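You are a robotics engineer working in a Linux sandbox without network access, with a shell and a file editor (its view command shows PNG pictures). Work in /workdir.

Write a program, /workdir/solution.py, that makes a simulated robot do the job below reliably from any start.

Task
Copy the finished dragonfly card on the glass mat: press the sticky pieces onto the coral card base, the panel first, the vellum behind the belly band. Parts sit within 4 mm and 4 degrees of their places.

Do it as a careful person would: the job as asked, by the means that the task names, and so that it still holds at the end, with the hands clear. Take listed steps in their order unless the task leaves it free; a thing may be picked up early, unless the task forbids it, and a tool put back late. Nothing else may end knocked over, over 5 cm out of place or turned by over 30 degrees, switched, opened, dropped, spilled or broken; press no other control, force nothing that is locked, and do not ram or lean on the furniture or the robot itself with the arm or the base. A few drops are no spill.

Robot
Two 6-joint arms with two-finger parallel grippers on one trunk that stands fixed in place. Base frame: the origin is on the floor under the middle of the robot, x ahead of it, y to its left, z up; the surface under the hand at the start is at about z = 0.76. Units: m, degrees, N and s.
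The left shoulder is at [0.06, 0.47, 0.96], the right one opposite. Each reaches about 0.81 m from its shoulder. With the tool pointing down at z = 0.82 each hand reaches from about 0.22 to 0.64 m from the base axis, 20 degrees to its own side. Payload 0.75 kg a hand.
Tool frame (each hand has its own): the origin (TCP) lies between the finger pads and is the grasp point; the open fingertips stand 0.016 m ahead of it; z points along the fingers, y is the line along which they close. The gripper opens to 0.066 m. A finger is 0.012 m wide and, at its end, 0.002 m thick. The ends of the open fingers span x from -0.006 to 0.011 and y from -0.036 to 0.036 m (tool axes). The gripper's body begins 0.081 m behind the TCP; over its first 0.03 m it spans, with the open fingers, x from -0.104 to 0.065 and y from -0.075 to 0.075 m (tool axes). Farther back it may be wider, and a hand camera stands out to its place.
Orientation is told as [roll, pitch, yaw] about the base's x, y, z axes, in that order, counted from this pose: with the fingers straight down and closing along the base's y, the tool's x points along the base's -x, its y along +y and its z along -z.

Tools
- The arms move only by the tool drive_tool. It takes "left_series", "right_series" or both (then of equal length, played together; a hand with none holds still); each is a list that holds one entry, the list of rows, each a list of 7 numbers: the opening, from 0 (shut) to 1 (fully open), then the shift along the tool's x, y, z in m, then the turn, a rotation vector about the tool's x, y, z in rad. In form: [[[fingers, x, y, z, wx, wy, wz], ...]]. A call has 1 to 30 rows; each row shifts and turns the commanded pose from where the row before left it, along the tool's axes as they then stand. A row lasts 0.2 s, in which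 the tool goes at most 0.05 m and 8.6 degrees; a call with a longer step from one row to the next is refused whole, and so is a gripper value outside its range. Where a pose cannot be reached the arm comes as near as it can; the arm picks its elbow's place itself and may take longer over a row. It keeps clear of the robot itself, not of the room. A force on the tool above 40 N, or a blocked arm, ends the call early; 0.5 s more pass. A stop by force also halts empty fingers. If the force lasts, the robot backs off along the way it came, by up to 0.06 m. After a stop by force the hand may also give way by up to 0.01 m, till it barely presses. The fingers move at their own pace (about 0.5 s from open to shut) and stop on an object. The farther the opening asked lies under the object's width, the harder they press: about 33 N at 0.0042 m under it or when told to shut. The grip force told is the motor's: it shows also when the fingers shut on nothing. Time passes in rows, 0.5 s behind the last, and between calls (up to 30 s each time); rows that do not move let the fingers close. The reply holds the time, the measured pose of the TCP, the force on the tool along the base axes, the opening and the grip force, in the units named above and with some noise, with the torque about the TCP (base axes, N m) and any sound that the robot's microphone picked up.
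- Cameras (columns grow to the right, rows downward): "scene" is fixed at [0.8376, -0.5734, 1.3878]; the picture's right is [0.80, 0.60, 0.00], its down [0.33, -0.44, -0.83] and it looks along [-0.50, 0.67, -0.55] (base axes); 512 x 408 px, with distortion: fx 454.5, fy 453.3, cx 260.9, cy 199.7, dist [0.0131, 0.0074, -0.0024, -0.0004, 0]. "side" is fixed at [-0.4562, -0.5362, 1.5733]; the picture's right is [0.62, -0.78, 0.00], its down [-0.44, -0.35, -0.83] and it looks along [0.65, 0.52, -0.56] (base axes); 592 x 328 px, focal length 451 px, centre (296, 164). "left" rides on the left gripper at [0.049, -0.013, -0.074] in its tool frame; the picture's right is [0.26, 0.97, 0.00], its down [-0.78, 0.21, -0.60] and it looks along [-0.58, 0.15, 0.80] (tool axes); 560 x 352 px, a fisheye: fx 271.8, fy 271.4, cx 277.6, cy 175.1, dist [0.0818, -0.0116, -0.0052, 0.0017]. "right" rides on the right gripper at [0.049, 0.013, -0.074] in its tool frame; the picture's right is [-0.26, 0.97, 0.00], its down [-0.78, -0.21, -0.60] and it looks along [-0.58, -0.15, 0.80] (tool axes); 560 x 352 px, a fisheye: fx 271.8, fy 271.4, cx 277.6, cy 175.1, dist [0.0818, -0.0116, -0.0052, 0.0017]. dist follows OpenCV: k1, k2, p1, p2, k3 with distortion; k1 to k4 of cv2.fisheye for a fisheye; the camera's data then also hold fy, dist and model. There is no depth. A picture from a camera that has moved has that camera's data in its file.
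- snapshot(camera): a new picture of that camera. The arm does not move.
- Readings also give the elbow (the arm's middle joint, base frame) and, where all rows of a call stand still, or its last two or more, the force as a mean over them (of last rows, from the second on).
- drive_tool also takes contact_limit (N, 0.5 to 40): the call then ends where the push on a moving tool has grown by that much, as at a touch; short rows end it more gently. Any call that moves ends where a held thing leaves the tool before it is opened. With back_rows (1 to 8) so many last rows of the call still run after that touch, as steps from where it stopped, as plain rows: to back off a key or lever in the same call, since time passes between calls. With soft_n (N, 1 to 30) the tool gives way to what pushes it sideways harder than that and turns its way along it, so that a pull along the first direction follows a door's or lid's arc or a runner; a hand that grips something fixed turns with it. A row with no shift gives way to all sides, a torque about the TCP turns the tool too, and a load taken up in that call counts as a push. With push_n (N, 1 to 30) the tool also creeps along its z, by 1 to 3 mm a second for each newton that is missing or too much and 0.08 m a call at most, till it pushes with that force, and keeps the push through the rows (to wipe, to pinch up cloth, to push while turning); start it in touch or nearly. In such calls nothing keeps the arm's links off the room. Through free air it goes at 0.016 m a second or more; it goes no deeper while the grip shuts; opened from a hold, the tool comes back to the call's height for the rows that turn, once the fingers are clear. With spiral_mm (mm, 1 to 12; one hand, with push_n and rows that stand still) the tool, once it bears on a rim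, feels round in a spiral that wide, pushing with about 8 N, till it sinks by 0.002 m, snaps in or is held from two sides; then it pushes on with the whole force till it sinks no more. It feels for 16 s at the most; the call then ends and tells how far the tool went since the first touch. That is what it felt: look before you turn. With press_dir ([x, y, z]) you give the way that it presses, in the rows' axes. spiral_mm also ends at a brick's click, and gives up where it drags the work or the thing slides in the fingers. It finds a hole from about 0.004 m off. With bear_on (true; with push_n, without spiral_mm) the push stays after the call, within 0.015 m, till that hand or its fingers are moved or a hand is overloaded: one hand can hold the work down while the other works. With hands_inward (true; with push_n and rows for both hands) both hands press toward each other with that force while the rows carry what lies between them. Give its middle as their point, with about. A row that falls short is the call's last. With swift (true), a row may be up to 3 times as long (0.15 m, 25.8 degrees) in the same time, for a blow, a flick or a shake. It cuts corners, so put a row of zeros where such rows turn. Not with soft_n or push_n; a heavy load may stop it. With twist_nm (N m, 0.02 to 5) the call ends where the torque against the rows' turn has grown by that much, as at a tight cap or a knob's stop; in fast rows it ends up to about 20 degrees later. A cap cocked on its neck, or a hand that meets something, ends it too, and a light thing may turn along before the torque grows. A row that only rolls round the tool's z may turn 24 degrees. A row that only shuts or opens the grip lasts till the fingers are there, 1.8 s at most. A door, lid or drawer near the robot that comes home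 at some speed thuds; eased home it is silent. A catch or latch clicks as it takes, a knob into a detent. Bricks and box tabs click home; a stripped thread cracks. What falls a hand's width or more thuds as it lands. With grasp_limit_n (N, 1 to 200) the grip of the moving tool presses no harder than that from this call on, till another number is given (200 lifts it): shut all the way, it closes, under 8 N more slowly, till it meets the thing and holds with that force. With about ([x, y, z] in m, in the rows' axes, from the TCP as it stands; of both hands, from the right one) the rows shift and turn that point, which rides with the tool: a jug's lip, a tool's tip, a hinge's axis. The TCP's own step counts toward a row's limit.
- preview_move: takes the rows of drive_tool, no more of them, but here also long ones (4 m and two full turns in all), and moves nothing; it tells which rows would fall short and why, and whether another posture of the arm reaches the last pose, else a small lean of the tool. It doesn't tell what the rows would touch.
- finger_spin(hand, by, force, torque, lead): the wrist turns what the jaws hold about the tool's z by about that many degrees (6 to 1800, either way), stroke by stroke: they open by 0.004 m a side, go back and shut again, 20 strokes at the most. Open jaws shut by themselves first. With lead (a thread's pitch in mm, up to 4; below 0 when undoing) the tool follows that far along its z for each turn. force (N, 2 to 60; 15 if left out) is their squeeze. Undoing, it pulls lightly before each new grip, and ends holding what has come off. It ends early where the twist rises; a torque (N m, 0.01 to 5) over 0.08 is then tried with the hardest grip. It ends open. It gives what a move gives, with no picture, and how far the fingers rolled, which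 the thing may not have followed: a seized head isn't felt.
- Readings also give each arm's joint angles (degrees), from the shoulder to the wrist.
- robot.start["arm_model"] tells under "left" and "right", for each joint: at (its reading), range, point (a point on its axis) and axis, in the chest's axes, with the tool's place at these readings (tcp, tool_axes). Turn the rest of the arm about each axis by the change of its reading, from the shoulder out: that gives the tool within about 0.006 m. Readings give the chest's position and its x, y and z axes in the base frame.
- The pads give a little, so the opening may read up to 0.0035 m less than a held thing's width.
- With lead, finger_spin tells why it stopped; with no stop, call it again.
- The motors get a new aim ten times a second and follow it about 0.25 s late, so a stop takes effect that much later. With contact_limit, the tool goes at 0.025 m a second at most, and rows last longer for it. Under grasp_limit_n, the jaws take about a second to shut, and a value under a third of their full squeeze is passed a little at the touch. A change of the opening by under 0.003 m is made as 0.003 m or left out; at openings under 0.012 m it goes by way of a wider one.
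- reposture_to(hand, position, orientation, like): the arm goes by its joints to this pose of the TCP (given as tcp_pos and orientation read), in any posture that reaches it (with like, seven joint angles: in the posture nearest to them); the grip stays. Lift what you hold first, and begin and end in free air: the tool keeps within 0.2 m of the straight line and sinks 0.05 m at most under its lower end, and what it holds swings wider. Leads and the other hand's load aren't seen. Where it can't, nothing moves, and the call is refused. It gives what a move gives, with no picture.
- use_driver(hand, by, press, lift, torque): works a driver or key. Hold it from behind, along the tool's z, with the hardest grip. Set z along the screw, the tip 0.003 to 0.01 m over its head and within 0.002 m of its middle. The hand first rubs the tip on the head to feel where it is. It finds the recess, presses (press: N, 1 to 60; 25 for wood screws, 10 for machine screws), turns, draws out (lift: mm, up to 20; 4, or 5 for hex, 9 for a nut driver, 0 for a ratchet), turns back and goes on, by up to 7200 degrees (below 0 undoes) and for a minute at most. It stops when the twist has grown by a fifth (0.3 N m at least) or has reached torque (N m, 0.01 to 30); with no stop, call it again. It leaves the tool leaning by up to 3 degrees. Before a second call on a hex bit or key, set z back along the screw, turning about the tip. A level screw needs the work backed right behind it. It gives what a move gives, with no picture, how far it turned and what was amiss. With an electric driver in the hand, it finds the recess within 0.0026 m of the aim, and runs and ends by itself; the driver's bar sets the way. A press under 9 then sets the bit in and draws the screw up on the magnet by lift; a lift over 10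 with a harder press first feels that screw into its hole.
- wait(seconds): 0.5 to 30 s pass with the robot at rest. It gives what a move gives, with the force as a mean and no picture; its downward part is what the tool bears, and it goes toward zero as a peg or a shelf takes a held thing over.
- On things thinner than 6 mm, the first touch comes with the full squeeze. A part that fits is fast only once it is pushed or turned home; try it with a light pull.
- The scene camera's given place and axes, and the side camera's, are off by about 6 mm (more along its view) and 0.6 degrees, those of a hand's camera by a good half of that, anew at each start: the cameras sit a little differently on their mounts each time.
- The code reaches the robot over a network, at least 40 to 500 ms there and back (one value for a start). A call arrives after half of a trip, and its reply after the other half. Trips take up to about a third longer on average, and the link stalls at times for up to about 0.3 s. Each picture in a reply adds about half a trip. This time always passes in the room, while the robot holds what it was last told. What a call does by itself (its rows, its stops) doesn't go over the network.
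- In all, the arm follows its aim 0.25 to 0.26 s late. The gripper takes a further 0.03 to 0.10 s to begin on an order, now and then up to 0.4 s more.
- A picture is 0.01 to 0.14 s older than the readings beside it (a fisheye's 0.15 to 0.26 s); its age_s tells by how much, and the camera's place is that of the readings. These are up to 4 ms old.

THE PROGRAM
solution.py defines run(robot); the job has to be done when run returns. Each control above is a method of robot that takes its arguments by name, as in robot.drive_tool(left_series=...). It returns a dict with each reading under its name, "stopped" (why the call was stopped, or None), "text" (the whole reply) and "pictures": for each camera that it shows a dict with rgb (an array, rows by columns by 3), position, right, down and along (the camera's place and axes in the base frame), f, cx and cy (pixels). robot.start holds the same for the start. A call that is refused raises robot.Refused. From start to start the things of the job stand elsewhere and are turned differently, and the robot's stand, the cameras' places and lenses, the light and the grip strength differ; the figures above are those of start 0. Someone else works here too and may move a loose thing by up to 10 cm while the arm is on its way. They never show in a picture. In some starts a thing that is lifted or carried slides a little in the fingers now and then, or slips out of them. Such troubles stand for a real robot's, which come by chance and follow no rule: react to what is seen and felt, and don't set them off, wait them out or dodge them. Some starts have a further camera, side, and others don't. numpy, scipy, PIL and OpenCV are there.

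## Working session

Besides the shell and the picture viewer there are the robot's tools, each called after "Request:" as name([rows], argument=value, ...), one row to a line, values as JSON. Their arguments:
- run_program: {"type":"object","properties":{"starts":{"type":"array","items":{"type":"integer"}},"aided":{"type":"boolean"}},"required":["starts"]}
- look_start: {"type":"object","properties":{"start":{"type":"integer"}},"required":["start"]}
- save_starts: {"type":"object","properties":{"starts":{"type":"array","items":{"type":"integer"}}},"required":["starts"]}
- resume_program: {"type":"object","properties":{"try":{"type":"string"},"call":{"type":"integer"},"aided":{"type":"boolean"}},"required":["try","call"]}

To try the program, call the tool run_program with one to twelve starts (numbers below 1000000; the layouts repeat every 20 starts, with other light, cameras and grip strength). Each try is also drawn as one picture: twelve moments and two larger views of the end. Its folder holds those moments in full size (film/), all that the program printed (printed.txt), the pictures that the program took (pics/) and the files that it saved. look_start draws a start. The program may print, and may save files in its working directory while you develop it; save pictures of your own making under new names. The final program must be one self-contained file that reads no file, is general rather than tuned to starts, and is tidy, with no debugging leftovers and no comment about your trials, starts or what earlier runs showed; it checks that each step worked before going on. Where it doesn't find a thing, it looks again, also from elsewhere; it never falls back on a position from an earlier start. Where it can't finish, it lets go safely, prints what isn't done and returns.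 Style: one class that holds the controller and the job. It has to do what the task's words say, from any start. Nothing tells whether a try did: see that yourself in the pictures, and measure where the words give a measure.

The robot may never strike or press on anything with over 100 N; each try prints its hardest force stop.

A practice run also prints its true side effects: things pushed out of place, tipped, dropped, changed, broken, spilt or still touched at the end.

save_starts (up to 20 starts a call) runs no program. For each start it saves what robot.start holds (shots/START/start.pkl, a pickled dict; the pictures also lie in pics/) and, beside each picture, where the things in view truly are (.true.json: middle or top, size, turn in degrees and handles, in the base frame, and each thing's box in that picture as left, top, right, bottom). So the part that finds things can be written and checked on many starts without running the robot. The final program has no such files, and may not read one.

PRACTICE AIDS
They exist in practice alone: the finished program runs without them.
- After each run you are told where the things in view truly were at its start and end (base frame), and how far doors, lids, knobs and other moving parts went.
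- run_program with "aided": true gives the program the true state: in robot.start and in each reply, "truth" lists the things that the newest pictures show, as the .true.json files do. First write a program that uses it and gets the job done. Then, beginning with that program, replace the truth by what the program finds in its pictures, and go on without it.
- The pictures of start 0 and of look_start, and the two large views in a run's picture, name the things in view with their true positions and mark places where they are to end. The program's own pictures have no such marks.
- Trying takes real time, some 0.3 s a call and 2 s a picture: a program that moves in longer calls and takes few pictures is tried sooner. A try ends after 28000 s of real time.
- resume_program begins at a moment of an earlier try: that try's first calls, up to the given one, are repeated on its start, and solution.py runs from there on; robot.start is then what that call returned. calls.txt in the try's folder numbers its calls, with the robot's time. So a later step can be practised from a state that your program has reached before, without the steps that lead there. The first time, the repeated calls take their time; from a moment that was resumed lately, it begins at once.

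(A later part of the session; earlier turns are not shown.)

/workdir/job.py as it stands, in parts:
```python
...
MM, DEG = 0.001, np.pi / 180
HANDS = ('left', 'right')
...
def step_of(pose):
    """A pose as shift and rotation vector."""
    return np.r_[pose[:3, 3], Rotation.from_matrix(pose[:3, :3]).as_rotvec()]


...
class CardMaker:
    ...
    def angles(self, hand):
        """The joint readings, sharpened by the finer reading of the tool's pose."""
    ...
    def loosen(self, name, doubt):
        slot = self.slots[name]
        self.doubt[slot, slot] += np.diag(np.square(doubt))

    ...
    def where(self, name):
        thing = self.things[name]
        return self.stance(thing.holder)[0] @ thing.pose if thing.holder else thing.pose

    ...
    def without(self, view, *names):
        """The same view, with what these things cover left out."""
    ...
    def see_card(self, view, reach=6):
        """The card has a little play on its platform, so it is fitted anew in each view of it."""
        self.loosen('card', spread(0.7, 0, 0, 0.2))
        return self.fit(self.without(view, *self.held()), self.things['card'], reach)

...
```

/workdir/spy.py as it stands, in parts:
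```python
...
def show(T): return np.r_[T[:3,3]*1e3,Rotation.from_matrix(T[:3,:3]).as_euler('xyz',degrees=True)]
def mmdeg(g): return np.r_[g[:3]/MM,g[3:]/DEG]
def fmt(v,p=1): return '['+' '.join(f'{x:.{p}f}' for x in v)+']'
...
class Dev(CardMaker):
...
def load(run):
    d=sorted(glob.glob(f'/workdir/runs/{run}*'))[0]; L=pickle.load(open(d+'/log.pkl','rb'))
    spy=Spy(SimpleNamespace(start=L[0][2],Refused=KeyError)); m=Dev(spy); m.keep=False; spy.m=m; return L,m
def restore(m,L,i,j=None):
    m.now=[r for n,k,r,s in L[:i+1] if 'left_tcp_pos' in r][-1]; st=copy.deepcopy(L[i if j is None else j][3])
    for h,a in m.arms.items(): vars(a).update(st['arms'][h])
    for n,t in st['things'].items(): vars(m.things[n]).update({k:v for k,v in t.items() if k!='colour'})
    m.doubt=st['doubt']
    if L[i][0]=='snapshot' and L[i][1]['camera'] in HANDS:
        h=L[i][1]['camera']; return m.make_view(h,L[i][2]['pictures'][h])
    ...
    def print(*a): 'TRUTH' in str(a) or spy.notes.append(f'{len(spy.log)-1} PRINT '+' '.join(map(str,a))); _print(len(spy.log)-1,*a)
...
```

```bash
cd /workdir && sed -n 760,1120p job.py
```

```text
        if thing.taken_at is None:
            if self.look_at_seat(name):
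                return
            self.find_board()
            if self.look_at_seat(name):
                return
        elif not thing.astray and self.look_at(name):
            return
        thing.astray, swing = False, np.pi / 2 if len(thing.corners) == 4 else np.pi
        for view, spot in self.lookouts('right', thing.pose[1, 3]):
            planes = [level(*spot, height + thing.thickness) for height in (CARD_TOP + PANEL_THICKNESS, BOARD_TOP)]
            if self.discover(view, name, planes, (0.12, 0.14), swing, spread(3, 6, 6, 4)) and self.look_at(name):
                return
        raise RuntimeError(f'the {name} is not to be seen')

    # ---------------------------------------------------------------- the panel

    @staticmethod
    def under_edge(panel, raised, pitch, opening, depth, hinge=PANEL_WIDTH):
        """The left hand with its lower finger under the panel's left edge, which is raised about a hinge line."""
        edge = panel @ shift(x=hinge * (1 - np.cos(raised)) - PANEL_WIDTH / 2, z=hinge * np.sin(raised) - PANEL_THICKNESS)
        return edge @ turn(z=-90 * DEG) @ turn(x=-90 * DEG - pitch) @ shift(-PAD_MIDDLE, -opening / 2, depth)

    @staticmethod
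    def tipped(panel, raised, hinge=PANEL_WIDTH):
        line = shift(x=hinge - PANEL_WIDTH / 2, z=-PANEL_THICKNESS)
        return panel @ line @ turn(y=raised) @ inv(line)

    def see_panel(self, reach):
        view = self.snap('left')
        if not self.fit(view, self.things['panel'], reach):
            raise InterruptedError('the panel was not where it had been')
        if reach > 9:
            self.see_card(self.without(view, 'panel'), reach)
        return self.where('panel')

    def pick_panel(self):
        """Slip a finger under the edge that juts out from its board, tip the panel up and pinch it."""
        opening, depth, hinge = 24 * MM, 10 * MM, PANEL_WIDTH - PANEL_OVERHANG
        self.open_wide('left')
        self.survey('left', 'panel', self.where('card')[1, 3] + 0.21, PANEL_TOP, 'card')
        self.line('left', self.where('panel') @ shift(0.06, 0, 0.14) @ leaning('left'))
        panel = self.see_panel(13)
        self.glide('left', self.inverse('left', shift(0, 0.02, 0.07) @ self.under_edge(panel, 0, 40 * DEG, opening, depth)))
        panel = self.see_panel(9)
        self.set_grip('left', opening)
        self.line('left', self.under_edge(panel, 0, PANEL_TILT, opening - 10 * MM, -12 * MM))
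        panel = self.see_panel(6)
        self.settle('left', self.under_edge(panel, 0, PANEL_TILT, opening - 6 * MM, -8 * MM))
        self.settle('left', self.under_edge(panel, 0, PANEL_TILT, opening - 4 * MM, depth))
        self.trace('left', [self.under_edge(panel, part * 18 * DEG, PANEL_TILT, opening, depth, hinge) for part in eased(9)])
        self.pinch_panel(self.under_edge(panel, PANEL_TILT, PANEL_TILT, PANEL_THICKNESS, depth, hinge),
                         self.tipped(panel, PANEL_TILT, hinge), 30 * MM)
        self.things['panel'].taken_at = self.stance('left')[0]

    def pinch_panel(self, pinch, panel, height):
        if self.set_grip('left', 0, 5) < 1 * MM:
            raise InterruptedError('the fingers missed the panel')
        self.put('panel', inv(pinch) @ panel, spread(3, 0.5, 1, 2), 'left')
        self.line('left', shift(z=height) @ pinch, 6 * MM)
        self.set_grip('left', 0, 15)

    def watch_panel(self):
        """See panel and card with the right hand's camera, which waits beside the card."""
        view = self.snap('right')
        return self.see(view, 'panel') and self.see_card(self.without(view, 'panel'), 4)

    def tilted_over_card(self, height):
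        """The left hand with the panel's right edge so high over its place, allowing for its slide on the way down."""
        goal = self.tipped(self.place_of('panel') @ self.allowance, PANEL_TILT)
        return shift(z=height) @ goal @ inv(self.things['panel'].pose)

    def aim_panel(self):
        """Bring the panel close over its place, as the right hand's camera sees it."""
        panel = self.things['panel']
        self.line('right', self.where('card') @ shift(0.09, 0, 0.14) @ leaning('right', 52 * DEG))
        if not self.see_card(self.without(self.snap('right'), 'panel'), 9):
            self.line('left', shift(z=panel.taken_at[2, 3] - self.stance('left')[0][2, 3]) @ self.stance('left')[0])
            self.line('left', panel.taken_at)
            self.find_card()
            raise InterruptedError('the card was not where it had been')
        self.line('left', self.tilted_over_card(max(8 * MM, gap(self.tilted_over_card(0), self.stance('left')[0])[2])))
        self.line('left', self.tilted_over_card(8 * MM))
        for _ in range(2):
            seen = self.watch_panel()
            self.settle('left', self.tilted_over_card(5 * MM))
        if not seen:
            raise InterruptedError('panel and card were not seen together')

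    def lay_panel(self, within=None):
        """Set its right edge on the card and let it down on the lower finger; take it up again if it sits amiss."""
        opening, pitch = 20 * MM, 50 * DEG
        self.alight('left', self.tilted_over_card(0))
        aim, finger = self.place_of('panel') @ self.allowance, carry(inv(self.things['panel'].pose), [PAD_MIDDLE, 0, 0])
        flat, depth = aim @ shift(y=finger[1]), finger[0] + PANEL_WIDTH / 2
        low = np.arcsin((depth * np.sin(pitch) + 2 * MM) / PANEL_WIDTH)
        way = [self.under_edge(flat, PANEL_TILT + (low - PANEL_TILT) * part, PANEL_TILT + (pitch - PANEL_TILT) * part,
                               opening, depth) for part in np.r_[0, eased(16)]]
        self.set_grip('left', opening)
        self.put('panel', self.tipped(aim, low), spread(2, 0.5, 0.4, 2))
        self.trace('left', way)
        if within and not (self.watch_panel() and self.in_place('panel', within)):
            self.allowance = self.allowance @ pose_of(0.7 * step_of(inv(self.laid_flat('panel')) @ self.place_of('panel')))
            self.trace('left', way[::-1])
            self.pinch_panel(self.under_edge(flat, PANEL_TILT, PANEL_TILT, PANEL_THICKNESS, depth),
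                             self.tipped(aim, PANEL_TILT), 8 * MM)
            return
        self.set_grip('right', 0, GRIP_FORCE)
        self.touch(levelled(self.where('panel') @ shift(x=52 * MM)), 35 * DEG)
        with self.bearing_down('right', 2):
            self.line('left', shift(y=depth + 6 * MM) @ self.stance('left')[0], 2 * MM)
        self.put('panel', self.place_of('panel'), spread(2, 0.1, 0.05, 2))
        self.park('left')

    def attach_panel(self, within):
        """Do the next thing that the panel needs; true once it is pressed on and seen in its place."""
        if not self.things['panel'].holder:
            if self.over_card('panel') and self.look_at('panel'):
                if not self.in_place('panel', TOLERANCE):
                    raise RuntimeError('the panel has stuck beside its place')
                self.press('panel')
                return self.look_at('panel') and self.in_place('panel', TOLERANCE)
            self.pick_panel()
        self.aim_panel()
        self.lay_panel(within - 0.5)
        return False

    # ---------------------------------------------------------------- the toppers

    def raised(self, name, pose, height, slant):
        """A hand's pose raised by so much; with a limp strip it goes aslant, so that the free end stays put."""
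        along = levelled(self.where(name))[:3, 0] * (self.things[name].droop > 0)
        return shift(*-slant * height * along) @ shift(z=height) @ pose

    def pick(self, name):
        """Take a topper by two edges, leaning the hand so that it also suits the topper's place."""
        thing = self.things[name]

        def grip_at(lean, depth=0.0):
            return shift(z=-depth) @ levelled(thing.pose @ thing.grip) @ leaning('right', lean)

        def strain(lean):
            goals = [grip_at(lean), self.place_of(name) @ inv(thing.pose) @ grip_at(lean)]
            tilt = sum(norm(gap(self.nearest('right', goal), goal)[3:]) for goal in goals)
            scrape = sum(max(0, POST_TOP + 12 * MM - carry(goal, HOUSING)[:, 2].min()) for goal in goals)
            return tilt + abs(lean - 30 * DEG) / 10 + scrape * DEG / MM

        lean = min(np.radians([14, 18, 22, 26, 30, 33, 36]), key=strain)
        on_card = self.over_card(name)
        on_post = not on_card and thing.pose[2, 3] - thing.thickness > POST_TOP - 2 * MM
        self.set_grip('right', thing.width + (16 if on_post else 10) * MM)
        self.line('right', grip_at(lean, -12 * MM), 8 * MM)
        if not self.fit(self.snap('right'), thing):
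            thing.astray = True
            raise InterruptedError(f'the {name} was not where it had been')
        self.alight('right', grip_at(lean, thing.depth if on_post else thing.thickness + 0.5 * MM))
        if not (on_post or on_card):
            self.bear_down('right', 1)
        if abs(self.set_grip('right', 0, GRIP_FORCE) - thing.width) > 2.5 * MM:
            raise InterruptedError(f'the fingers missed the {name}')
        # The jaws centre and square what they take, so only the rest of the hand's miss is kept.
        miss = step_of(inv(thing.pose @ thing.grip) @ self.stance('right')[0] @ inv(leaning('right', lean)))
        thing.taken_at = self.stance('right')[0]
        self.put(name, inv(thing.grip @ pose_of(miss * [1, 0, 1, 1, 1, 0]) @ leaning('right', lean)),
                 spread(1, 0.5, 0.5, 1.5), 'right')
        self.set_grip('right', 0, HOLD_FORCE)
        if thing.droop:
            # The glue lets go of the post only to a slow peel.
            self.trace('right', [self.raised(name, thing.taken_at, z, 0.35) for z in np.linspace(0, 12 * MM, 36)])
        self.line('right', self.raised(name, thing.taken_at, 22 * MM + thing.droop + thing.depth / 2, 0.35), 3 * MM)

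    def release_pose(self, name):
        """The hand over a held topper's place, with topper and fingertips just clear of the card."""
        thing, place = self.things[name], self.place_of(name)
        pose = self.nearest('right', place @ inv(thing.pose))
        pose = shift(*gap(pose @ thing.pose, place)[:2]) @ pose
        tips = carry(pose, np.outer([-1, 1], [0, thing.width / 2 + 5 * MM, 0]))
        lowest = min(tips[:, 2].min() - 0.7 * MM, carry(pose @ thing.pose, thing.points)[:, 2].min() - thing.thickness)
        return shift(z=place[2, 3] - thing.thickness + 0.8 * MM - lowest) @ pose

    def hover(self, name, height, slant, pace):
        """Bring a held topper over its place and check on the card."""
        self.line('right', self.raised(name, self.release_pose(name), height, slant), pace)
        view = self.snap('right')
        if not self.see_card(view):
            self.find_card()
            raise InterruptedError('the card was not where it had been')
        return view

    def lay(self, name, within):
        """Look how the topper sits in the fingers, bring it down and let go, unless it has landed amiss."""
        thing = self.things[name]
        self.see(self.hover(name, 22 * MM + thing.droop, 0.65, 12 * MM), name)
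        if thing.droop:
            # Its glue takes at the first touch, so the aim is settled before the hanging end comes down.
            self.hover(name, thing.droop, 0.3, 4 * MM)
            self.settle('right', self.raised(name, self.release_pose(name), thing.droop, 0.3))
            self.line('right', self.raised(name, self.release_pose(name), 3 * MM, 0.3), 3 * MM)
            self.settle('right', self.raised(name, self.release_pose(name), 2 * MM, 0))
        else:
            self.see(self.hover(name, 9 * MM, 0, 4 * MM), name)
            self.alight('right', self.release_pose(name))
            if not self.in_place(name, within - 0.5):
                return self.rise('right', 15 * MM, 2 * MM)
        self.put(name, self.laid_flat(name), spread(1.5, 0.3, 0.5, 1.5))
        self.set_grip('right', thing.width + 8 * MM, HOLD_FORCE)
        self.rise('right', 15 * MM)

    def touch(self, spot, lean=30 * DEG):
        goal = spot @ leaning('right', lean)
        if self.stance('right')[0][2, 3] < goal[2, 3] + 6 * MM:
            self.rise('right', 10 * MM)
        self.line('right', shift(z=12 * MM) @ goal)
        self.alight('right', shift(z=1 * MM) @ goal)

    def press(self, name):
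        """Press with the shut fingertips, which must come to bear at the height of the part's top."""
        self.set_grip('right', 0, GRIP_FORCE)
        for spot in self.things[name].spots:
            spot = self.laid_flat(name) @ spot
            self.touch(spot)
            with self.bearing_down('right', PRESS_FORCE):
                self.now = self.robot.wait(seconds=1.5)
                sunk = spot[2, 3] - self.stance('right')[0][2, 3]
            if sunk > 3.5 * MM:
                raise InterruptedError(f'the fingertips did not bear on the {name}')

    def attach_topper(self, name, within):
        """Do the next thing that this topper needs; true once it is pressed on and seen in its place."""
        thing = self.things[name]
        if not thing.holder:
            self.find_topper(name)
            if self.in_place(name, TOLERANCE if thing.droop else within):
                self.press(name)
                return self.look_at(name) and self.in_place(name, TOLERANCE if thing.droop else LOOSEST)
            self.pick(name)
        self.lay(name, within)
        return False

    # ---------------------------------------------------------------- the job

    def park(self, hand):
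        side = 1 if hand == 'left' else -1
        self.line(hand, shift(0, side * 0.02, 0.08) @ self.stance(hand)[0])
        self.glide(hand, self.inverse(hand, level(0.38, self.where('card')[1, 3] + 0.04 + side * 0.24, PARKED) @ leaning(hand)))

    def recover(self):
        """After a step that went wrong: note what has left the fingers, and draw empty hands back."""
        for name in self.held():
            thing = self.things[name]
            if self.now[thing.holder + '_gripper_width'] < max(thing.width - 3 * MM, 0.5 * MM):
                pose = levelled(self.where(name))
                self.put(name, shift(z=CARD_TOP + thing.thickness - pose[2, 3]) @ pose, spread(3, 5, 2, 3))
                thing.astray = True
        busy = [self.things[name].holder for name in self.held()]
        if 'right' not in busy:
            self.set_grip('right', self.now['right_gripper_width'] + 8 * MM, HOLD_FORCE)
            self.rise('right', 25 * MM)
        if 'left' not in busy and self.stance('left')[0][2, 3] < LOOKOUT - 0.05:
            self.set_grip('left', 20 * MM)
            self.line('left', shift(y=25 * MM) @ self.stance('left')[0], 2 * MM)
            self.park('left')

    def attach(self, name):
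        troubled = False
        for attempt in range(TRIES):
            within = min(TIGHTEST + 0.25 * max(0, attempt - 1), LOOSEST)
            try:
                if troubled:
                    self.recover()
                troubled = False
                if self.attach_panel(within) if name == 'panel' else self.attach_topper(name, within):
                    return
            except InterruptedError as trouble:
                print(f'Working on the {name}: {trouble}.')
                troubled = True
        raise RuntimeError(f'the {name} could not be brought to its place')

    def give_up(self):
        """Set down what is held, the panel on the card and a topper where it was taken, and let go."""
        self.recover()
        if self.things['panel'].holder:
            self.line('left', self.tilted_over_card(8 * MM))
            self.lay_panel()
        for name in self.held():
            thing = self.things[name]
            above = shift(z=25 * MM + thing.droop) @ thing.taken_at
            self.rise('right', gap(self.stance('right')[0], above)[2])
            self.line('right', above)
            self.line('right', thing.taken_at, 3 * MM)
            self.put(name, self.where(name), spread(3, 3, 2, 3))
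            self.recover()

    def work(self):
        to_do = list(PARTS)
        try:
            self.reposture('left', level(0.38, 0.3, PARKED) @ leaning('left'))
            self.reposture('right', level(0.39, -0.03, LOOKOUT) @ leaning('right'))
            self.find_card()
            while to_do:
                if to_do[0] == 'vellum':
                    self.find_board()
                self.attach(to_do[0])
                to_do.pop(0)
            print('The card is finished.')
        except (RuntimeError, InterruptedError, self.robot.Refused) as trouble:
            print(f'Stopped: {trouble}. Not done: {", ".join(to_do)}.')
            with suppress(InterruptedError, self.robot.Refused):
                self.give_up()
        with suppress(InterruptedError, self.robot.Refused):
            self.park('right')


def run(robot):
    CardMaker(robot).work()
```

```bash
cd /workdir && cat spy.py drop.py mk.sh; ls runs | tail -20
```

```text
# ======== development wrapper ========
import pickle, copy, traceback, glob, sys, time
T0=time.time(); LIMIT=50*60
np.set_printoptions(precision=2, suppress=True, linewidth=200)
TN={'card':'coral card base','board':'topper board','panel':'embossed coral panel','vellum':'vellum strip','band':'pearled belly band','label':'sentiment label','butterfly':'die-cut butterfly','small dragonfly':'small dragonfly','large dragonfly':'large dragonfly'}
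def show(T): return np.r_[T[:3,3]*1e3,Rotation.from_matrix(T[:3,:3]).as_euler('xyz',degrees=True)]
def mmdeg(g): return np.r_[g[:3]/MM,g[3:]/DEG]
def fmt(v,p=1): return '['+' '.join(f'{x:.{p}f}' for x in v)+']'
def overlay(m,view,things,k=1.5):
    im=cv2.resize(view.lens['rgb'],None,fx=k,fy=k,interpolation=cv2.INTER_CUBIC)
    for t in things:
        t=m.things[t] if isinstance(t,str) else t
        for u in m.project(view,carry(inv(m.camera(view))@m.seen_at(view,t),t.points)):
            cv2.circle(im,tuple(int(round(v*k+(k-1)/2)) for v in u),1,(0,255,0),-1)
    return im
def state(m): return dict(arms=copy.deepcopy({h:{k:v for k,v in vars(a).items() if k in('aim','grip','slack','slack_doubt','offsets','mount','aligned')} for h,a in m.arms.items()}),
    things=copy.deepcopy({n:{k:v for k,v in vars(t).items() if k not in('points','tangents','normals','corners','spots','seat','grip','place','name','width','depth','droop','thickness','colour','reach','overlaps','sides')} for n,t in m.things.items()}),doubt=m.doubt.astype(np.float64))
class Spy:
    def __init__(s,robot): s.r=robot; s.start=robot.start; s.Refused=robot.Refused; s.log=[('start',{},robot.start,None)]; s.m=None; s.truth={}; s.notes=[]; s.note(robot.start)
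    def note(s,r):
        for t in r.get('truth') or []:
            o=s.truth.get(t['name']); s.truth[t['name']]=t
            if o and t['name'] in('topper board','card platform','panel board') and norm(np.subtract(o['centre'],t['centre']))>.004: s.say('TRUTH MOVED',t['name'],o['centre'],o['yaw'],t['centre'],t['yaw'],loud=True)
    def say(s,*a,loud=False):
        line=f'{len(s.log)-1} '+' '.join(str(x) for x in a); s.notes.append(line)
        if loud: print(line)
    def tr(s,n):
        t=s.truth.get(TN[n]); return t and f"T{t['centre']} {t['yaw']} t{t['tilt']}"
    def __getattr__(s,n):
        def call(**kw):
            if time.time()-T0>LIMIT: raise TimeoutError('real time')
            r=getattr(s.r,n)(**kw)
            st=state(s.m) if s.m else None
            if st and n!='snapshot' and len(s.log)%1: st['doubt']=None
            s.log.append((n,kw,r,st)); s.note(r)
            if r.get('stopped'): s.say('STOPPED',r['stopped'])
            return r
        return call
    def dump(s):
        pickle.dump(s.log,open('log.pkl','wb')); open('notes.txt','w').write('\n'.join(s.notes)+'\n')
class Dev(CardMaker):
    keep=True
    def say(m,*a,**k): m.robot.say(*a,**k)
    def support(m,edges,whole):
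        view,thing=m.cur,edges.thing
        m.last=CardMaker.support(edges,whole); m.shot=overlay(m,view,[thing]) if m.keep else None; m.lastpose=m.seen_at(view,thing); return m.last
    def fit(m,view,thing,*a,**k):
        m.cur=view; before=m.seen_at(view,thing); ok=super().fit(view,thing,*a,**k); n=thing.name
        if not ok and len(a)>1 and a[1]==.85: return ok
        m.say('  fit',view.hand[0],n,'ok' if ok else 'FAIL','%.2f'%m.last,fmt(show(m.lastpose)),'d',fmt(mmdeg(step_of(inv(before)@m.lastpose))),m.robot.tr(n) if n in TN else '')
        if m.keep: cv2.imwrite('o%03d_%s%s.jpg'%(len(m.robot.log)-1,n[:5].strip(),'' if ok else '_FAIL'),m.shot[...,::-1])
        return ok
    def alight(m,h,goal):
        i=len(m.robot.log); super().alight(h,goal); m.say('  alight',len(m.robot.log)-i,fmt(mmdeg(gap(goal,m.stance(h)[0]))))
    def in_place(m,n,within):
        ok=super().in_place(n,within); m.say(' in_place',n,ok,fmt(mmdeg(step_of(inv(m.place_of(n))@m.where(n))))); return ok
    def set_grip(m,h,o,*a,**k):
        w=super().set_grip(h,o,*a,**k); m.say('  grip',h[0],'%.1f'%(o/MM),'->',w,m.now[h+'_grasp_force']); return w
    @contextmanager
    def bearing_down(m,h,F):
        T=m.stance(h)[0]
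        with super().bearing_down(h,F):
            yield
            m.say('  bear',F,fmt(mmdeg(gap(T,m.stance(h)[0]))),'z %.1f'%((m.stance(h)[0][2,3]-m.where('card')[2,3])/MM),m.now.get(h+'_mean force'))
    def recover(m):
        m.say('RECOVER'); super().recover()
for _n in ('attach','peel','pick','lay','press','find_topper','survey','pick_panel','aim_panel','lay_panel','give_up','park'):
    def _w(n):
        def f(m,*a,**k): m.say(n,*[x for x in a if isinstance(x,str)],'t=%.0f'%m.now['time_s']); return getattr(CardMaker,n)(m,*a,**k)
        return f
    if hasattr(CardMaker,_n): setattr(Dev,_n,_w(_n))
def load(run):
    d=sorted(glob.glob(f'/workdir/runs/{run}*'))[0]; L=pickle.load(open(d+'/log.pkl','rb'))
    spy=Spy(SimpleNamespace(start=L[0][2],Refused=KeyError)); m=Dev(spy); m.keep=False; spy.m=m; return L,m
def restore(m,L,i,j=None):
    m.now=[r for n,k,r,s in L[:i+1] if 'left_tcp_pos' in r][-1]; st=copy.deepcopy(L[i if j is None else j][3])
    for h,a in m.arms.items(): vars(a).update(st['arms'][h])
    for n,t in st['things'].items(): vars(m.things[n]).update({k:v for k,v in t.items() if k!='colour'})
    m.doubt=st['doubt']
    if L[i][0]=='snapshot' and L[i][1]['camera'] in HANDS:
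        h=L[i][1]['camera']; return m.make_view(h,L[i][2]['pictures'][h])
def snaps(L): return [i for i,l in enumerate(L) if l[0]=='snapshot']
def resume(robot,run,i):
    L,m=load(run); spy=Spy(robot); spy.m=m; m.robot=spy; m.keep=True; restore(m,L,i+1 if i+1<len(L) else i); spy.log=L[:i+1]
    for h,a in m.arms.items(): a.aim,a.grip=L[i][3]['arms'][h]['aim'],L[i][3]['arms'][h]['grip']
    for l in L[:i+1]: spy.note(l[2])
    if 'left_tcp_pos' in robot.start: m.now=robot.start
    else: m.now=[r for n,k,r,s in L[:i+1] if 'left_tcp_pos' in r][-1]
    return spy,m
def verdict(spy):
    c=spy.truth.get(TN['card']); out=[]
    if not c: return ''
    C=shift(*c['centre'])@turn(z=c['yaw']*DEG)
    for n in PARTS:
        t=spy.truth.get(TN[n])
        if t: d=carry(inv(C),np.array(t['centre']))[:2]/MM-PARTS[n]['place'][:2]; out.append(f"{n[:5]}({d[0]:.0f},{d[1]:.0f},{t['yaw']-c['yaw']:.0f})")
    return ' '.join(out)
_print=print
def run(robot):
    global print
    spy=Spy(robot); m=Dev(spy); spy.m=m
    def print(*a): 'TRUTH' in str(a) or spy.notes.append(f'{len(spy.log)-1} PRINT '+' '.join(map(str,a))); _print(len(spy.log)-1,*a)
    try: m.work()
    except TimeoutError: _print('CUT OFF BY MY TIME GUARD')
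    finally: spy.dump(); _print(len(spy.log),'calls',m.now['time_s'],'s',verdict(spy))


class Drop(Dev):
    def slip(m,name,h,f):
        m.say('INJECT',name,'%.2f'%f,fmt(show(m.where(name))))
        m.set_grip(h,m.things[name].width+6*MM,HOLD_FORCE); m.set_grip(h,0,HOLD_FORCE)
        m.say('FELL',name,'%.2f'%f,m.robot.tr(name),loud=True)
        raise InterruptedError('injected')
    def part_way(m,h,goal,f,pace):
        start=m.stance(h)[0]; g=gap(start,goal)*f
        m.line(h,frame(rotation(g[3:])@start[:3,:3],start[:3,3]+g[:3]),pace)
    def hover(m,name,height,slant,pace):
        if m.plan.get(name) and pace>8*MM:
            f=m.plan[name].pop(0)
            m.part_way('right',m.raised(name,m.release_pose(name),height,slant),f,pace); m.slip(name,'right',f)
        return super().hover(name,height,slant,pace)
    def aim_panel(m):
        if m.plan.get('panel'):
            f=m.plan['panel'].pop(0)
            if f<1:
                m.part_way('left',m.tilted_over_card(max(8*MM,gap(m.tilted_over_card(0),m.stance('left')[0])[2])),f,15*MM)
            else: super().aim_panel()
            m.slip('panel','left',f)
        super().aim_panel()
    def attach(m,name):
        if name==STOP: raise RuntimeError('test over')
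        super().attach(name)
def run(robot):
    global print
    spy=Spy(robot); m=Drop(spy); spy.m=m
    m.plan=plan(np.random.default_rng(int(abs(robot.start['right_tcp_pos'][0]*1e4*7+robot.start['left_tcp_pos'][1]*1e4))))
    def print(*a):
        if 'TRUTH' not in str(a) and 'FELL' not in str(a): spy.notes.append(f'{len(spy.log)-1} PRINT '+' '.join(map(str,a)))
        if 'injected' not in str(a): _print(len(spy.log)-1,*[str(x).replace('Working on the ','').replace('stopped in row','row').replace('; the commanded pose is now the measured one','')[:100] for x in a])
    try: m.work()
    except TimeoutError: _print('CUT OFF BY MY TIME GUARD')
    finally: spy.dump(); _print(len(spy.log),'calls',verdict(spy))
#!/bin/bash
# mk.sh addon 'extra python'
cat job.py spy.py $1 > solution.py; echo "$2" >> solution.py; python -c "import solution"
052_start15
052_start16
052_start17
052_start19
053_start12
053_start15
053_start16
054_start16
055_start21
055_start22
055_start23
055_start24
055_start25
055_start26
055_start27
055_start28
055_start29
055_start30
055_start31
055_start32
```

```bash
cd /workdir && head -60 runs/055_start25/notes.txt; ls runs/055_start25 | head -50
```

```text
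2 survey right card t=4
4   fit r card ok 1.00 [388.8 105.7 778.0 0.0 -0.0 -90.1] d [-6.0 -6.9 0.0 0.0 -0.0 -2.6] T[0.385, 0.1, 0.777] -90.0 t0
6   fit r fingers ok 0.90 [386.9 106.7 818.2 -179.7 -30.0 89.8] d [0.6 0.0 0.6 -0.0 0.2 -0.0] 
6 survey right card t=10
8   fit r card ok 0.98 [381.2 110.4 778.0 0.0 -0.0 -95.4] d [-2.9 -2.8 -0.0 0.0 -0.0 -5.4] T[0.385, 0.1, 0.777] -90.0 t0
8 attach panel t=13
8 pick_panel t=13
8 survey left panel card t=13
10   fit l panel ok 0.98 [357.7 305.8 800.0 -0.0 0.0 -95.1] d [4.6 0.1 -0.0 -0.0 0.0 0.3] T[0.362, 0.301, 0.799] -93.0 t0
12   fit l fingers ok 0.98 [358.3 306.5 844.5 -179.6 -29.8 -95.2] d [-1.0 -0.7 0.6 0.2 -0.2 0.2] 
12 survey left panel card t=20
14   fit l panel ok 0.98 [360.4 302.5 800.0 0.0 0.0 -94.6] d [1.6 2.6 -0.0 0.0 0.0 0.8] T[0.362, 0.301, 0.799] -93.0 t0
16   fit l panel ok 1.00 [363.4 297.2 800.0 0.0 0.0 -93.4] d [5.1 3.4 -0.0 -0.0 0.0 1.2] T[0.362, 0.301, 0.799] -93.0 t0
16   fit l card ok 1.00 [381.1 96.1 777.9 0.0 -0.0 -91.1] d [14.3 1.3 -0.0 0.0 -0.0 4.3] T[0.385, 0.1, 0.777] -90.0 t0
19   fit l panel ok 1.00 [362.1 296.1 800.0 0.0 0.0 -93.9] d [0.6 0.0 0.0 0.0 0.0 0.1] T[0.362, 0.301, 0.799] -93.0 t0
20   grip l 24.0 -> 0.0243 0.1
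22   fit l panel ok 1.00 [362.2 295.8 800.0 0.0 0.0 -93.9] d [0.3 0.2 0.0 0.0 0.0 0.0] T[0.362, 0.301, 0.799] -93.0 t0
27   grip l 0.0 -> 0.003 4.1
29   grip l 0.0 -> 0.0014 14.5
29 aim_panel t=60
31   fit r card FAIL 0.38 [385.9 99.7 777.9 0.0 -0.0 -90.7] d [-4.4 3.8 0.0 -0.0 0.0 0.1] T[0.385, 0.1, 0.777] -90.0 t0
33 survey right card t=67
35   fit r card ok 1.00 [379.4 95.5 778.0 0.0 -0.0 -91.3] d [-0.2 -0.6 -0.0 0.0 -0.0 1.2] T[0.385, 0.1, 0.777] -90.0 t0
35 PRINT Working on the panel: the card was not where it had been.
35 RECOVER
36   grip r 73.9 -> 0.0659 0.2
37 aim_panel t=74
39   fit r card FAIL 0.21 [381.4 97.3 778.0 0.0 -0.0 -91.9] d [-1.8 2.0 -0.0 -0.0 0.0 -0.6] T[0.385, 0.1, 0.777] -90.0 t0
41 survey right card t=82
43   fit r card ok 0.98 [378.5 95.9 778.0 0.0 -0.0 -91.4] d [-0.4 0.5 0.0 0.0 -0.0 1.1] T[0.385, 0.1, 0.777] -90.0 t0
43 PRINT Working on the panel: the card was not where it had been.
43 RECOVER
44   grip r 73.9 -> 0.0659 0.1
45 aim_panel t=89
47   fit r card FAIL 0.17 [379.6 96.8 778.0 0.0 -0.0 -92.2] d [-0.9 1.0 0.0 -0.0 -0.0 -0.8] T[0.385, 0.1, 0.777] -90.0 t0
49 survey right card t=97
51   fit r card ok 1.00 [377.6 96.0 778.0 0.0 -0.0 -91.4] d [-0.1 -0.4 0.0 0.0 -0.0 1.1] T[0.385, 0.1, 0.777] -90.0 t0
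51 PRINT Working on the panel: the card was not where it had been.
51 RECOVER
52   grip r 73.9 -> 0.0659 0.1
53 aim_panel t=104
55   fit r card FAIL 0.17 [378.5 96.6 778.0 0.0 -0.0 -92.4] d [-0.6 0.9 0.0 -0.0 -0.0 -0.9] T[0.385, 0.1, 0.777] -90.0 t0
57 survey right card t=111
59   fit r card ok 1.00 [377.6 96.6 778.0 0.0 -0.0 -91.5] d [-0.6 -0.4 -0.0 0.0 -0.0 1.0] T[0.385, 0.1, 0.777] -90.0 t0
59 PRINT Working on the panel: the card was not where it had been.
59 RECOVER
60   grip r 73.9 -> 0.0659 0.0
61 aim_panel t=119
63   fit r card FAIL 0.16 [378.7 97.1 778.0 -0.0 -0.0 -92.6] d [-0.5 1.0 0.0 -0.0 -0.0 -1.0] T[0.385, 0.1, 0.777] -90.0 t0
65 survey right card t=126
67   fit r card ok 0.98 [377.0 96.1 778.0 0.0 -0.0 -91.6] d [0.6 -0.9 0.0 0.0 -0.0 0.9] T[0.385, 0.1, 0.777] -90.0 t0
67 PRINT Working on the panel: the card was not where it had been.
67 RECOVER
68   grip r 73.9 -> 0.0659 0.1
69 aim_panel t=134
71   fit r card FAIL 0.12 [378.0 96.3 778.0 0.0 -0.0 -92.6] d [-0.3 1.0 0.0 -0.0 -0.0 -1.1] T[0.385, 0.1, 0.777] -90.0 t0
73 survey right card t=141
75   fit r card ok 0.98 [376.9 96.7 778.0 -0.0 -0.0 -91.6] d [-0.7 0.8 -0.0 -0.0 -0.0 0.9] T[0.385, 0.1, 0.777] -90.0 t0
75 PRINT Working on the panel: the card was not where it had been.
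75 RECOVER
calls.txt
film
film.png
log.pkl
notes.txt
o004_card.jpg
o006_finge.jpg
o008_card.jpg
o010_panel.jpg
o012_finge.jpg
o014_panel.jpg
o016_card.jpg
o016_panel.jpg
o019_panel.jpg
o022_panel.jpg
o031_card_FAIL.jpg
o035_card.jpg
o039_card_FAIL.jpg
o043_card.jpg
o047_card_FAIL.jpg
o051_card.jpg
o055_card_FAIL.jpg
o059_card.jpg
o063_card_FAIL.jpg
o067_card.jpg
o071_card_FAIL.jpg
o075_card.jpg
o079_card_FAIL.jpg
o083_card.jpg
o087_card_FAIL.jpg
o091_card.jpg
o095_card_FAIL.jpg
o099_card.jpg
o103_card_FAIL.jpg
o107_card.jpg
pics
printed.txt
solution.py
```

```bash
cd /workdir && python -c "
import cv2,numpy as np
a=[cv2.imread('runs/055_start25/'+n) for n in ['o008_card.jpg','o031_card_FAIL.jpg','o035_card.jpg','o063_card_FAIL.jpg']]
cv2.imwrite('v/a.png',np.vstack([np.hstack(a[:2]),np.hstack(a[2:])]))"
```

```text
(no output)
```

View /workdir/v/a.png

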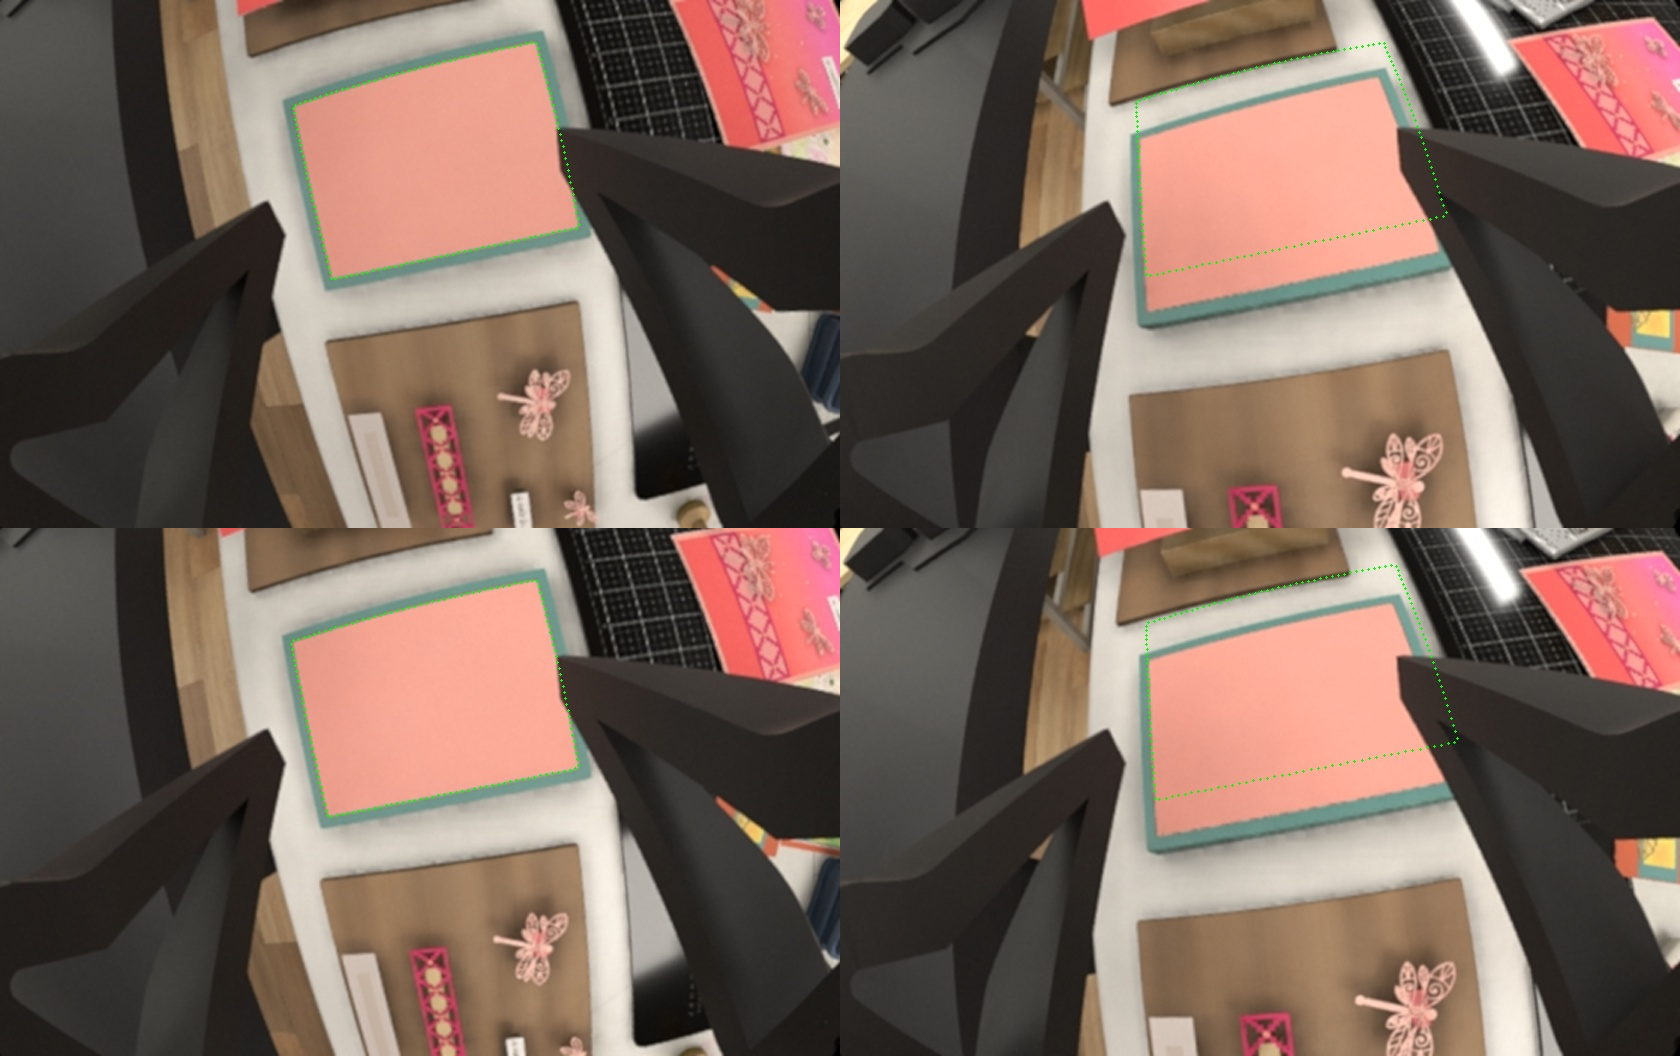

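```bash
cd /workdir && cat job.py spy.py > dev.py && cat > t60.py <<'E'
from dev import *
L,m=load('055_start25')
for i in (4,6,8,31,35,39,43):
    v=restore(m,L,i,i+1)
    print(i,np.degrees(m.angles('right')),'off',np.degrees(m.arms['right'].offsets),'sd',np.degrees(np.sqrt(np.diag(m.doubt)[m.slots['right','joints']])), 'mount',mmdeg(step_of(inv(L[1][3]['arms']['right']['mount'])@m.arms['right'].mount)))
v=restore(m,L,31)
for reach in (13,20):
    v=restore(m,L,31)
    print(reach,m.see_card(m.without(v,'panel'),reach),m.last,np.degrees(m.arms['right'].offsets),show(m.where('card')))
v=restore(m,L,31)
m.loosen(('right','joints'),np.array([.3,.3,.3,2,2,2])*DEG)
print(m.see_card(m.without(v,'panel'),20),m.last,np.degrees(m.arms['right'].offsets),show(m.where('card')))
E
python t60.py
```

```text
4 [ 45.26  24.18  78.13  24.34  58.08 125.6 ] off [-0.75  0.64  0.36  3.23 -0.    0.91] sd [0.78 0.62 0.86 0.97 1.44 2.13] mount [ 1.54  0.53  1.1   0.06 -0.06 -0.04]
6 [ 55.88  55.45  47.39  17.92  53.05 134.96] off [-0.74  0.7   0.37  3.39 -0.25  0.77] sd [0.76 0.54 0.85 0.9  1.37 2.12] mount [ 0.64  0.8  10.88 -0.24 -0.19  0.07]
8 [ 53.78  42.55  44.59  15.47  68.28 138.79] off [ 0.6  -1.05  1.77  0.43 -1.63  7.81] sd [0.56 0.43 0.79 0.58 0.71 1.33] mount [ 0.8   0.72 10.91 -0.3  -0.29  0.05]
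31 [44.43 27.88 91.33 64.29 38.08 85.28] off [-0.5  -1.94  2.87  1.74  0.08  2.17] sd [0.26 0.39 0.75 0.52 0.6  0.71] mount [ 0.93  0.69 10.92 -0.31 -0.37  0.04]
35 [ 52.9   42.34  46.52  17.92  66.01 136.21] off [-0.72 -2.11  3.23  2.27 -0.02  2.13] sd [0.24 0.38 0.72 0.45 0.52 0.6 ] mount [ 0.96  0.69 10.93 -0.31 -0.39  0.04]
39 [45.18 27.08 92.39 64.27 37.31 85.08] off [-0.72 -2.11  3.23  2.27 -0.02  2.13] sd [0.24 0.38 0.72 0.46 0.53 0.6 ] mount [ 0.96  0.69 10.93 -0.31 -0.39  0.04]
43 [ 53.22  43.16  46.35  17.11  66.08 136.36] off [-0.85 -2.17  3.45  2.62 -0.07  2.1 ] sd [0.22 0.38 0.71 0.42 0.5  0.57] mount [ 0.98  0.7  10.93 -0.3  -0.4   0.03]
13 True 0.9761904761904763 [-1.64 -0.49  0.41  3.73  1.7   0.77] [382.7   96.16 777.84   0.01  -0.03 -90.53]
20 True 0.9761904761904763 [-1.65 -0.49  0.42  3.74  1.7   0.76] [382.74  96.12 777.83   0.01  -0.03 -90.53]
True 1.0 [-1.06 -1.82  2.42  4.41 -0.07  0.42] [379.87  94.06 777.9    0.01  -0.03 -91.34]
```

```bash
cd /workdir && cat > t61.py <<'E'
from dev import *
import sys,os
for d in sorted(glob.glob('runs/05[1235]_*')):
    try: L=pickle.load(open(d+'/log.pkl','rb'))
    except Exception as e: continue
    out=[]
    for h in HANDS:
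        idx=[i for i,l in enumerate(L) if l[3] and l[3]['arms'][h]['aligned']]
        if not idx: continue
        i=idx[0]
        m0=L[1][3]['arms'][h]['mount']
        sn=[j for j in range(i,len(L)) if L[j][0]=='snapshot' and L[j][1]['camera']==h]
        a=L[i][3]['arms'][h]; b=L[sn[0]+1][3]['arms'][h]; c=L[sn[2]+1][3]['arms'][h]
        out.append(f"{h[0]} m{fmt(mmdeg(step_of(inv(m0)@a['mount']))[:3])} jump{fmt(np.degrees(b['offsets']-a['offsets']))}")
    print(d[5:],*out)
E
python t61.py
```

```text
051_start11 l m[-1.9 0.3 2.3] jump[0.3 -0.5 0.2 -0.3 -0.8 1.6] r m[-2.5 -0.7 4.1] jump[0.5 -0.6 0.6 -1.0 -1.2 2.7]
051_start2 l m[0.7 -1.8 -1.1] jump[-0.0 0.0 0.1 0.2 -0.1 -0.1] r m[1.3 -0.7 1.9] jump[0.0 -0.0 -0.0 -0.3 0.1 0.4]
051_start3 l m[-1.5 1.9 -5.3] jump[0.5 -0.0 0.2 -0.9 -1.0 2.0] r m[1.9 3.0 -1.9] jump[0.0 0.2 0.0 0.1 0.1 -0.2]
051_start5 l m[0.1 4.6 4.2] jump[0.5 -0.4 -0.3 -0.3 -0.8 2.0] r m[-0.6 0.3 -7.1] jump[-0.7 1.2 -1.3 1.3 1.7 -1.9]
051_start6 l m[-4.5 -1.5 2.6] jump[0.0 -0.1 -0.3 -0.2 0.5 -0.1] r m[3.4 5.0 1.7] jump[0.3 -0.5 0.5 -0.6 -0.5 1.6]
051_start9 l m[0.0 2.1 0.1] jump[0.0 0.0 0.0 -0.0 -0.2 0.0] r m[2.9 2.9 4.3] jump[0.7 -0.9 0.9 -1.5 -1.5 1.8]
052_start12 l m[-1.4 -2.1 3.0] jump[-0.1 0.1 -0.4 0.0 0.7 -0.8] r m[0.7 4.7 -2.6] jump[-0.0 0.1 -0.1 0.1 0.4 -0.4]
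052_start13 l m[-5.0 0.9 -5.1] jump[-0.2 0.7 0.0 0.8 -0.4 -0.7] r m[1.6 0.8 3.7] jump[0.5 -0.2 -0.1 -0.9 -1.5 3.4]
052_start14 l m[-2.9 3.3 -4.7] jump[0.1 0.2 0.0 -0.3 -0.3 0.4] r m[-0.2 -1.4 1.0] jump[0.0 -0.0 0.0 -0.1 -0.1 0.3]
052_start15 l m[-0.9 1.8 -7.8] jump[0.9 0.2 -0.3 -1.6 -1.5 2.5] r m[0.2 -0.1 -3.0] jump[-0.3 1.0 -1.1 0.9 0.7 -1.8]
052_start16 l m[-2.6 4.2 -5.4] jump[0.2 0.4 0.0 -0.1 -0.6 0.1] r m[0.6 1.5 1.9] jump[0.0 -0.0 -0.0 -0.1 0.0 0.4]
052_start17 l m[-0.1 0.5 -5.8] jump[-0.3 1.3 -0.2 1.0 -0.1 -1.2] r m[1.3 0.1 2.8] jump[0.4 -0.7 0.8 -0.7 -0.6 2.1]
052_start19 l m[0.7 0.1 -5.1] jump[-0.2 0.9 -0.0 0.7 -0.7 -0.6] r m[-1.5 -0.9 7.9] jump[0.8 -1.3 1.1 -1.9 -0.5 5.0]
053_start12 l m[-1.4 -2.1 3.0] jump[-0.1 0.1 -0.3 -0.0 0.6 -0.6] r m[0.7 4.7 -2.6] jump[-0.1 0.2 -0.0 0.3 0.4 -0.9]
053_start15 l m[-0.9 1.8 -7.8] jump[0.8 0.0 -0.1 -1.4 -1.4 2.2] r m[0.2 -0.1 -3.0] jump[-0.2 0.6 -0.6 0.5 0.4 -1.1]
053_start16 l m[-2.6 4.2 -5.4] jump[0.0 0.4 0.1 0.0 -0.4 -0.3] r m[0.6 1.5 1.9] jump[0.0 -0.0 -0.0 -0.1 -0.0 0.5]
055_start21 l m[0.4 -2.6 -4.7] jump[-0.2 0.8 -0.1 0.3 0.0 -1.5] r m[1.1 -0.0 4.5] jump[0.5 -0.7 0.8 -0.9 -1.0 1.1]
055_start22 l m[2.0 0.2 2.5] jump[-0.1 -0.0 0.0 0.6 -0.0 -0.3] r m[-2.0 0.5 -3.1] jump[0.2 0.2 0.1 -0.4 -0.2 0.4]
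055_start23 l m[1.7 1.6 -4.4] jump[0.7 -0.0 0.2 -1.4 -1.2 2.7] r m[-3.5 2.6 2.2] jump[0.0 0.1 0.0 0.1 0.0 -0.2]
055_start24 l m[-3.1 -1.2 -1.3] jump[-0.1 0.5 -0.1 0.6 -0.3 -0.9] r m[-3.1 -1.7 -5.0] jump[0.5 0.1 0.2 -1.0 -0.7 2.0]
055_start25 l m[-0.5 -1.9 1.0] jump[0.2 -0.3 -0.0 -0.1 -0.2 0.9] r m[0.6 0.8 10.9] jump[1.3 -1.7 1.4 -3.0 -1.4 7.0]
055_start26 l m[1.0 1.8 -3.9] jump[0.1 0.2 0.1 -0.4 -0.5 -0.2] r m[0.4 0.0 4.1] jump[0.6 -1.0 1.0 -1.3 -1.3 3.2]
055_start27 l m[2.0 0.4 1.9] jump[0.1 -0.0 0.1 0.0 -0.2 -0.2] r m[1.2 0.3 2.6] jump[0.3 -0.5 0.4 -0.7 -0.5 1.9]
055_start28 l m[-0.9 -1.7 3.5] jump[-0.1 -0.3 -0.2 0.1 0.7 -0.6] r m[2.6 -0.6 11.0] jump[-1.3 0.6 -0.8 3.9 0.9 -5.6]
055_start29 l m[-1.2 -2.6 0.6] jump[0.1 -0.1 -0.1 -0.2 0.0 -0.1] r m[2.4 2.7 0.3] jump[0.5 -0.6 0.6 -0.9 -1.1 0.8]
055_start30 l m[-0.2 -1.5 -1.5] jump[0.2 -0.0 0.1 -0.5 -0.3 0.7] r m[1.9 1.3 4.0] jump[-0.2 0.2 -0.4 0.5 0.2 -0.7]
055_start31 l m[-1.5 1.8 3.7] jump[0.2 -0.3 -0.0 -0.2 -0.2 0.6] r m[2.2 1.9 -1.2] jump[-0.1 0.2 0.3 1.0 -0.9 -0.8]
055_start32 l m[1.0 -1.3 -8.0] jump[1.0 -0.6 0.5 -2.7 -0.7 3.0] r m[3.4 -2.2 -6.9] jump[-0.0 0.2 0.0 0.1 0.4 -0.6]
```

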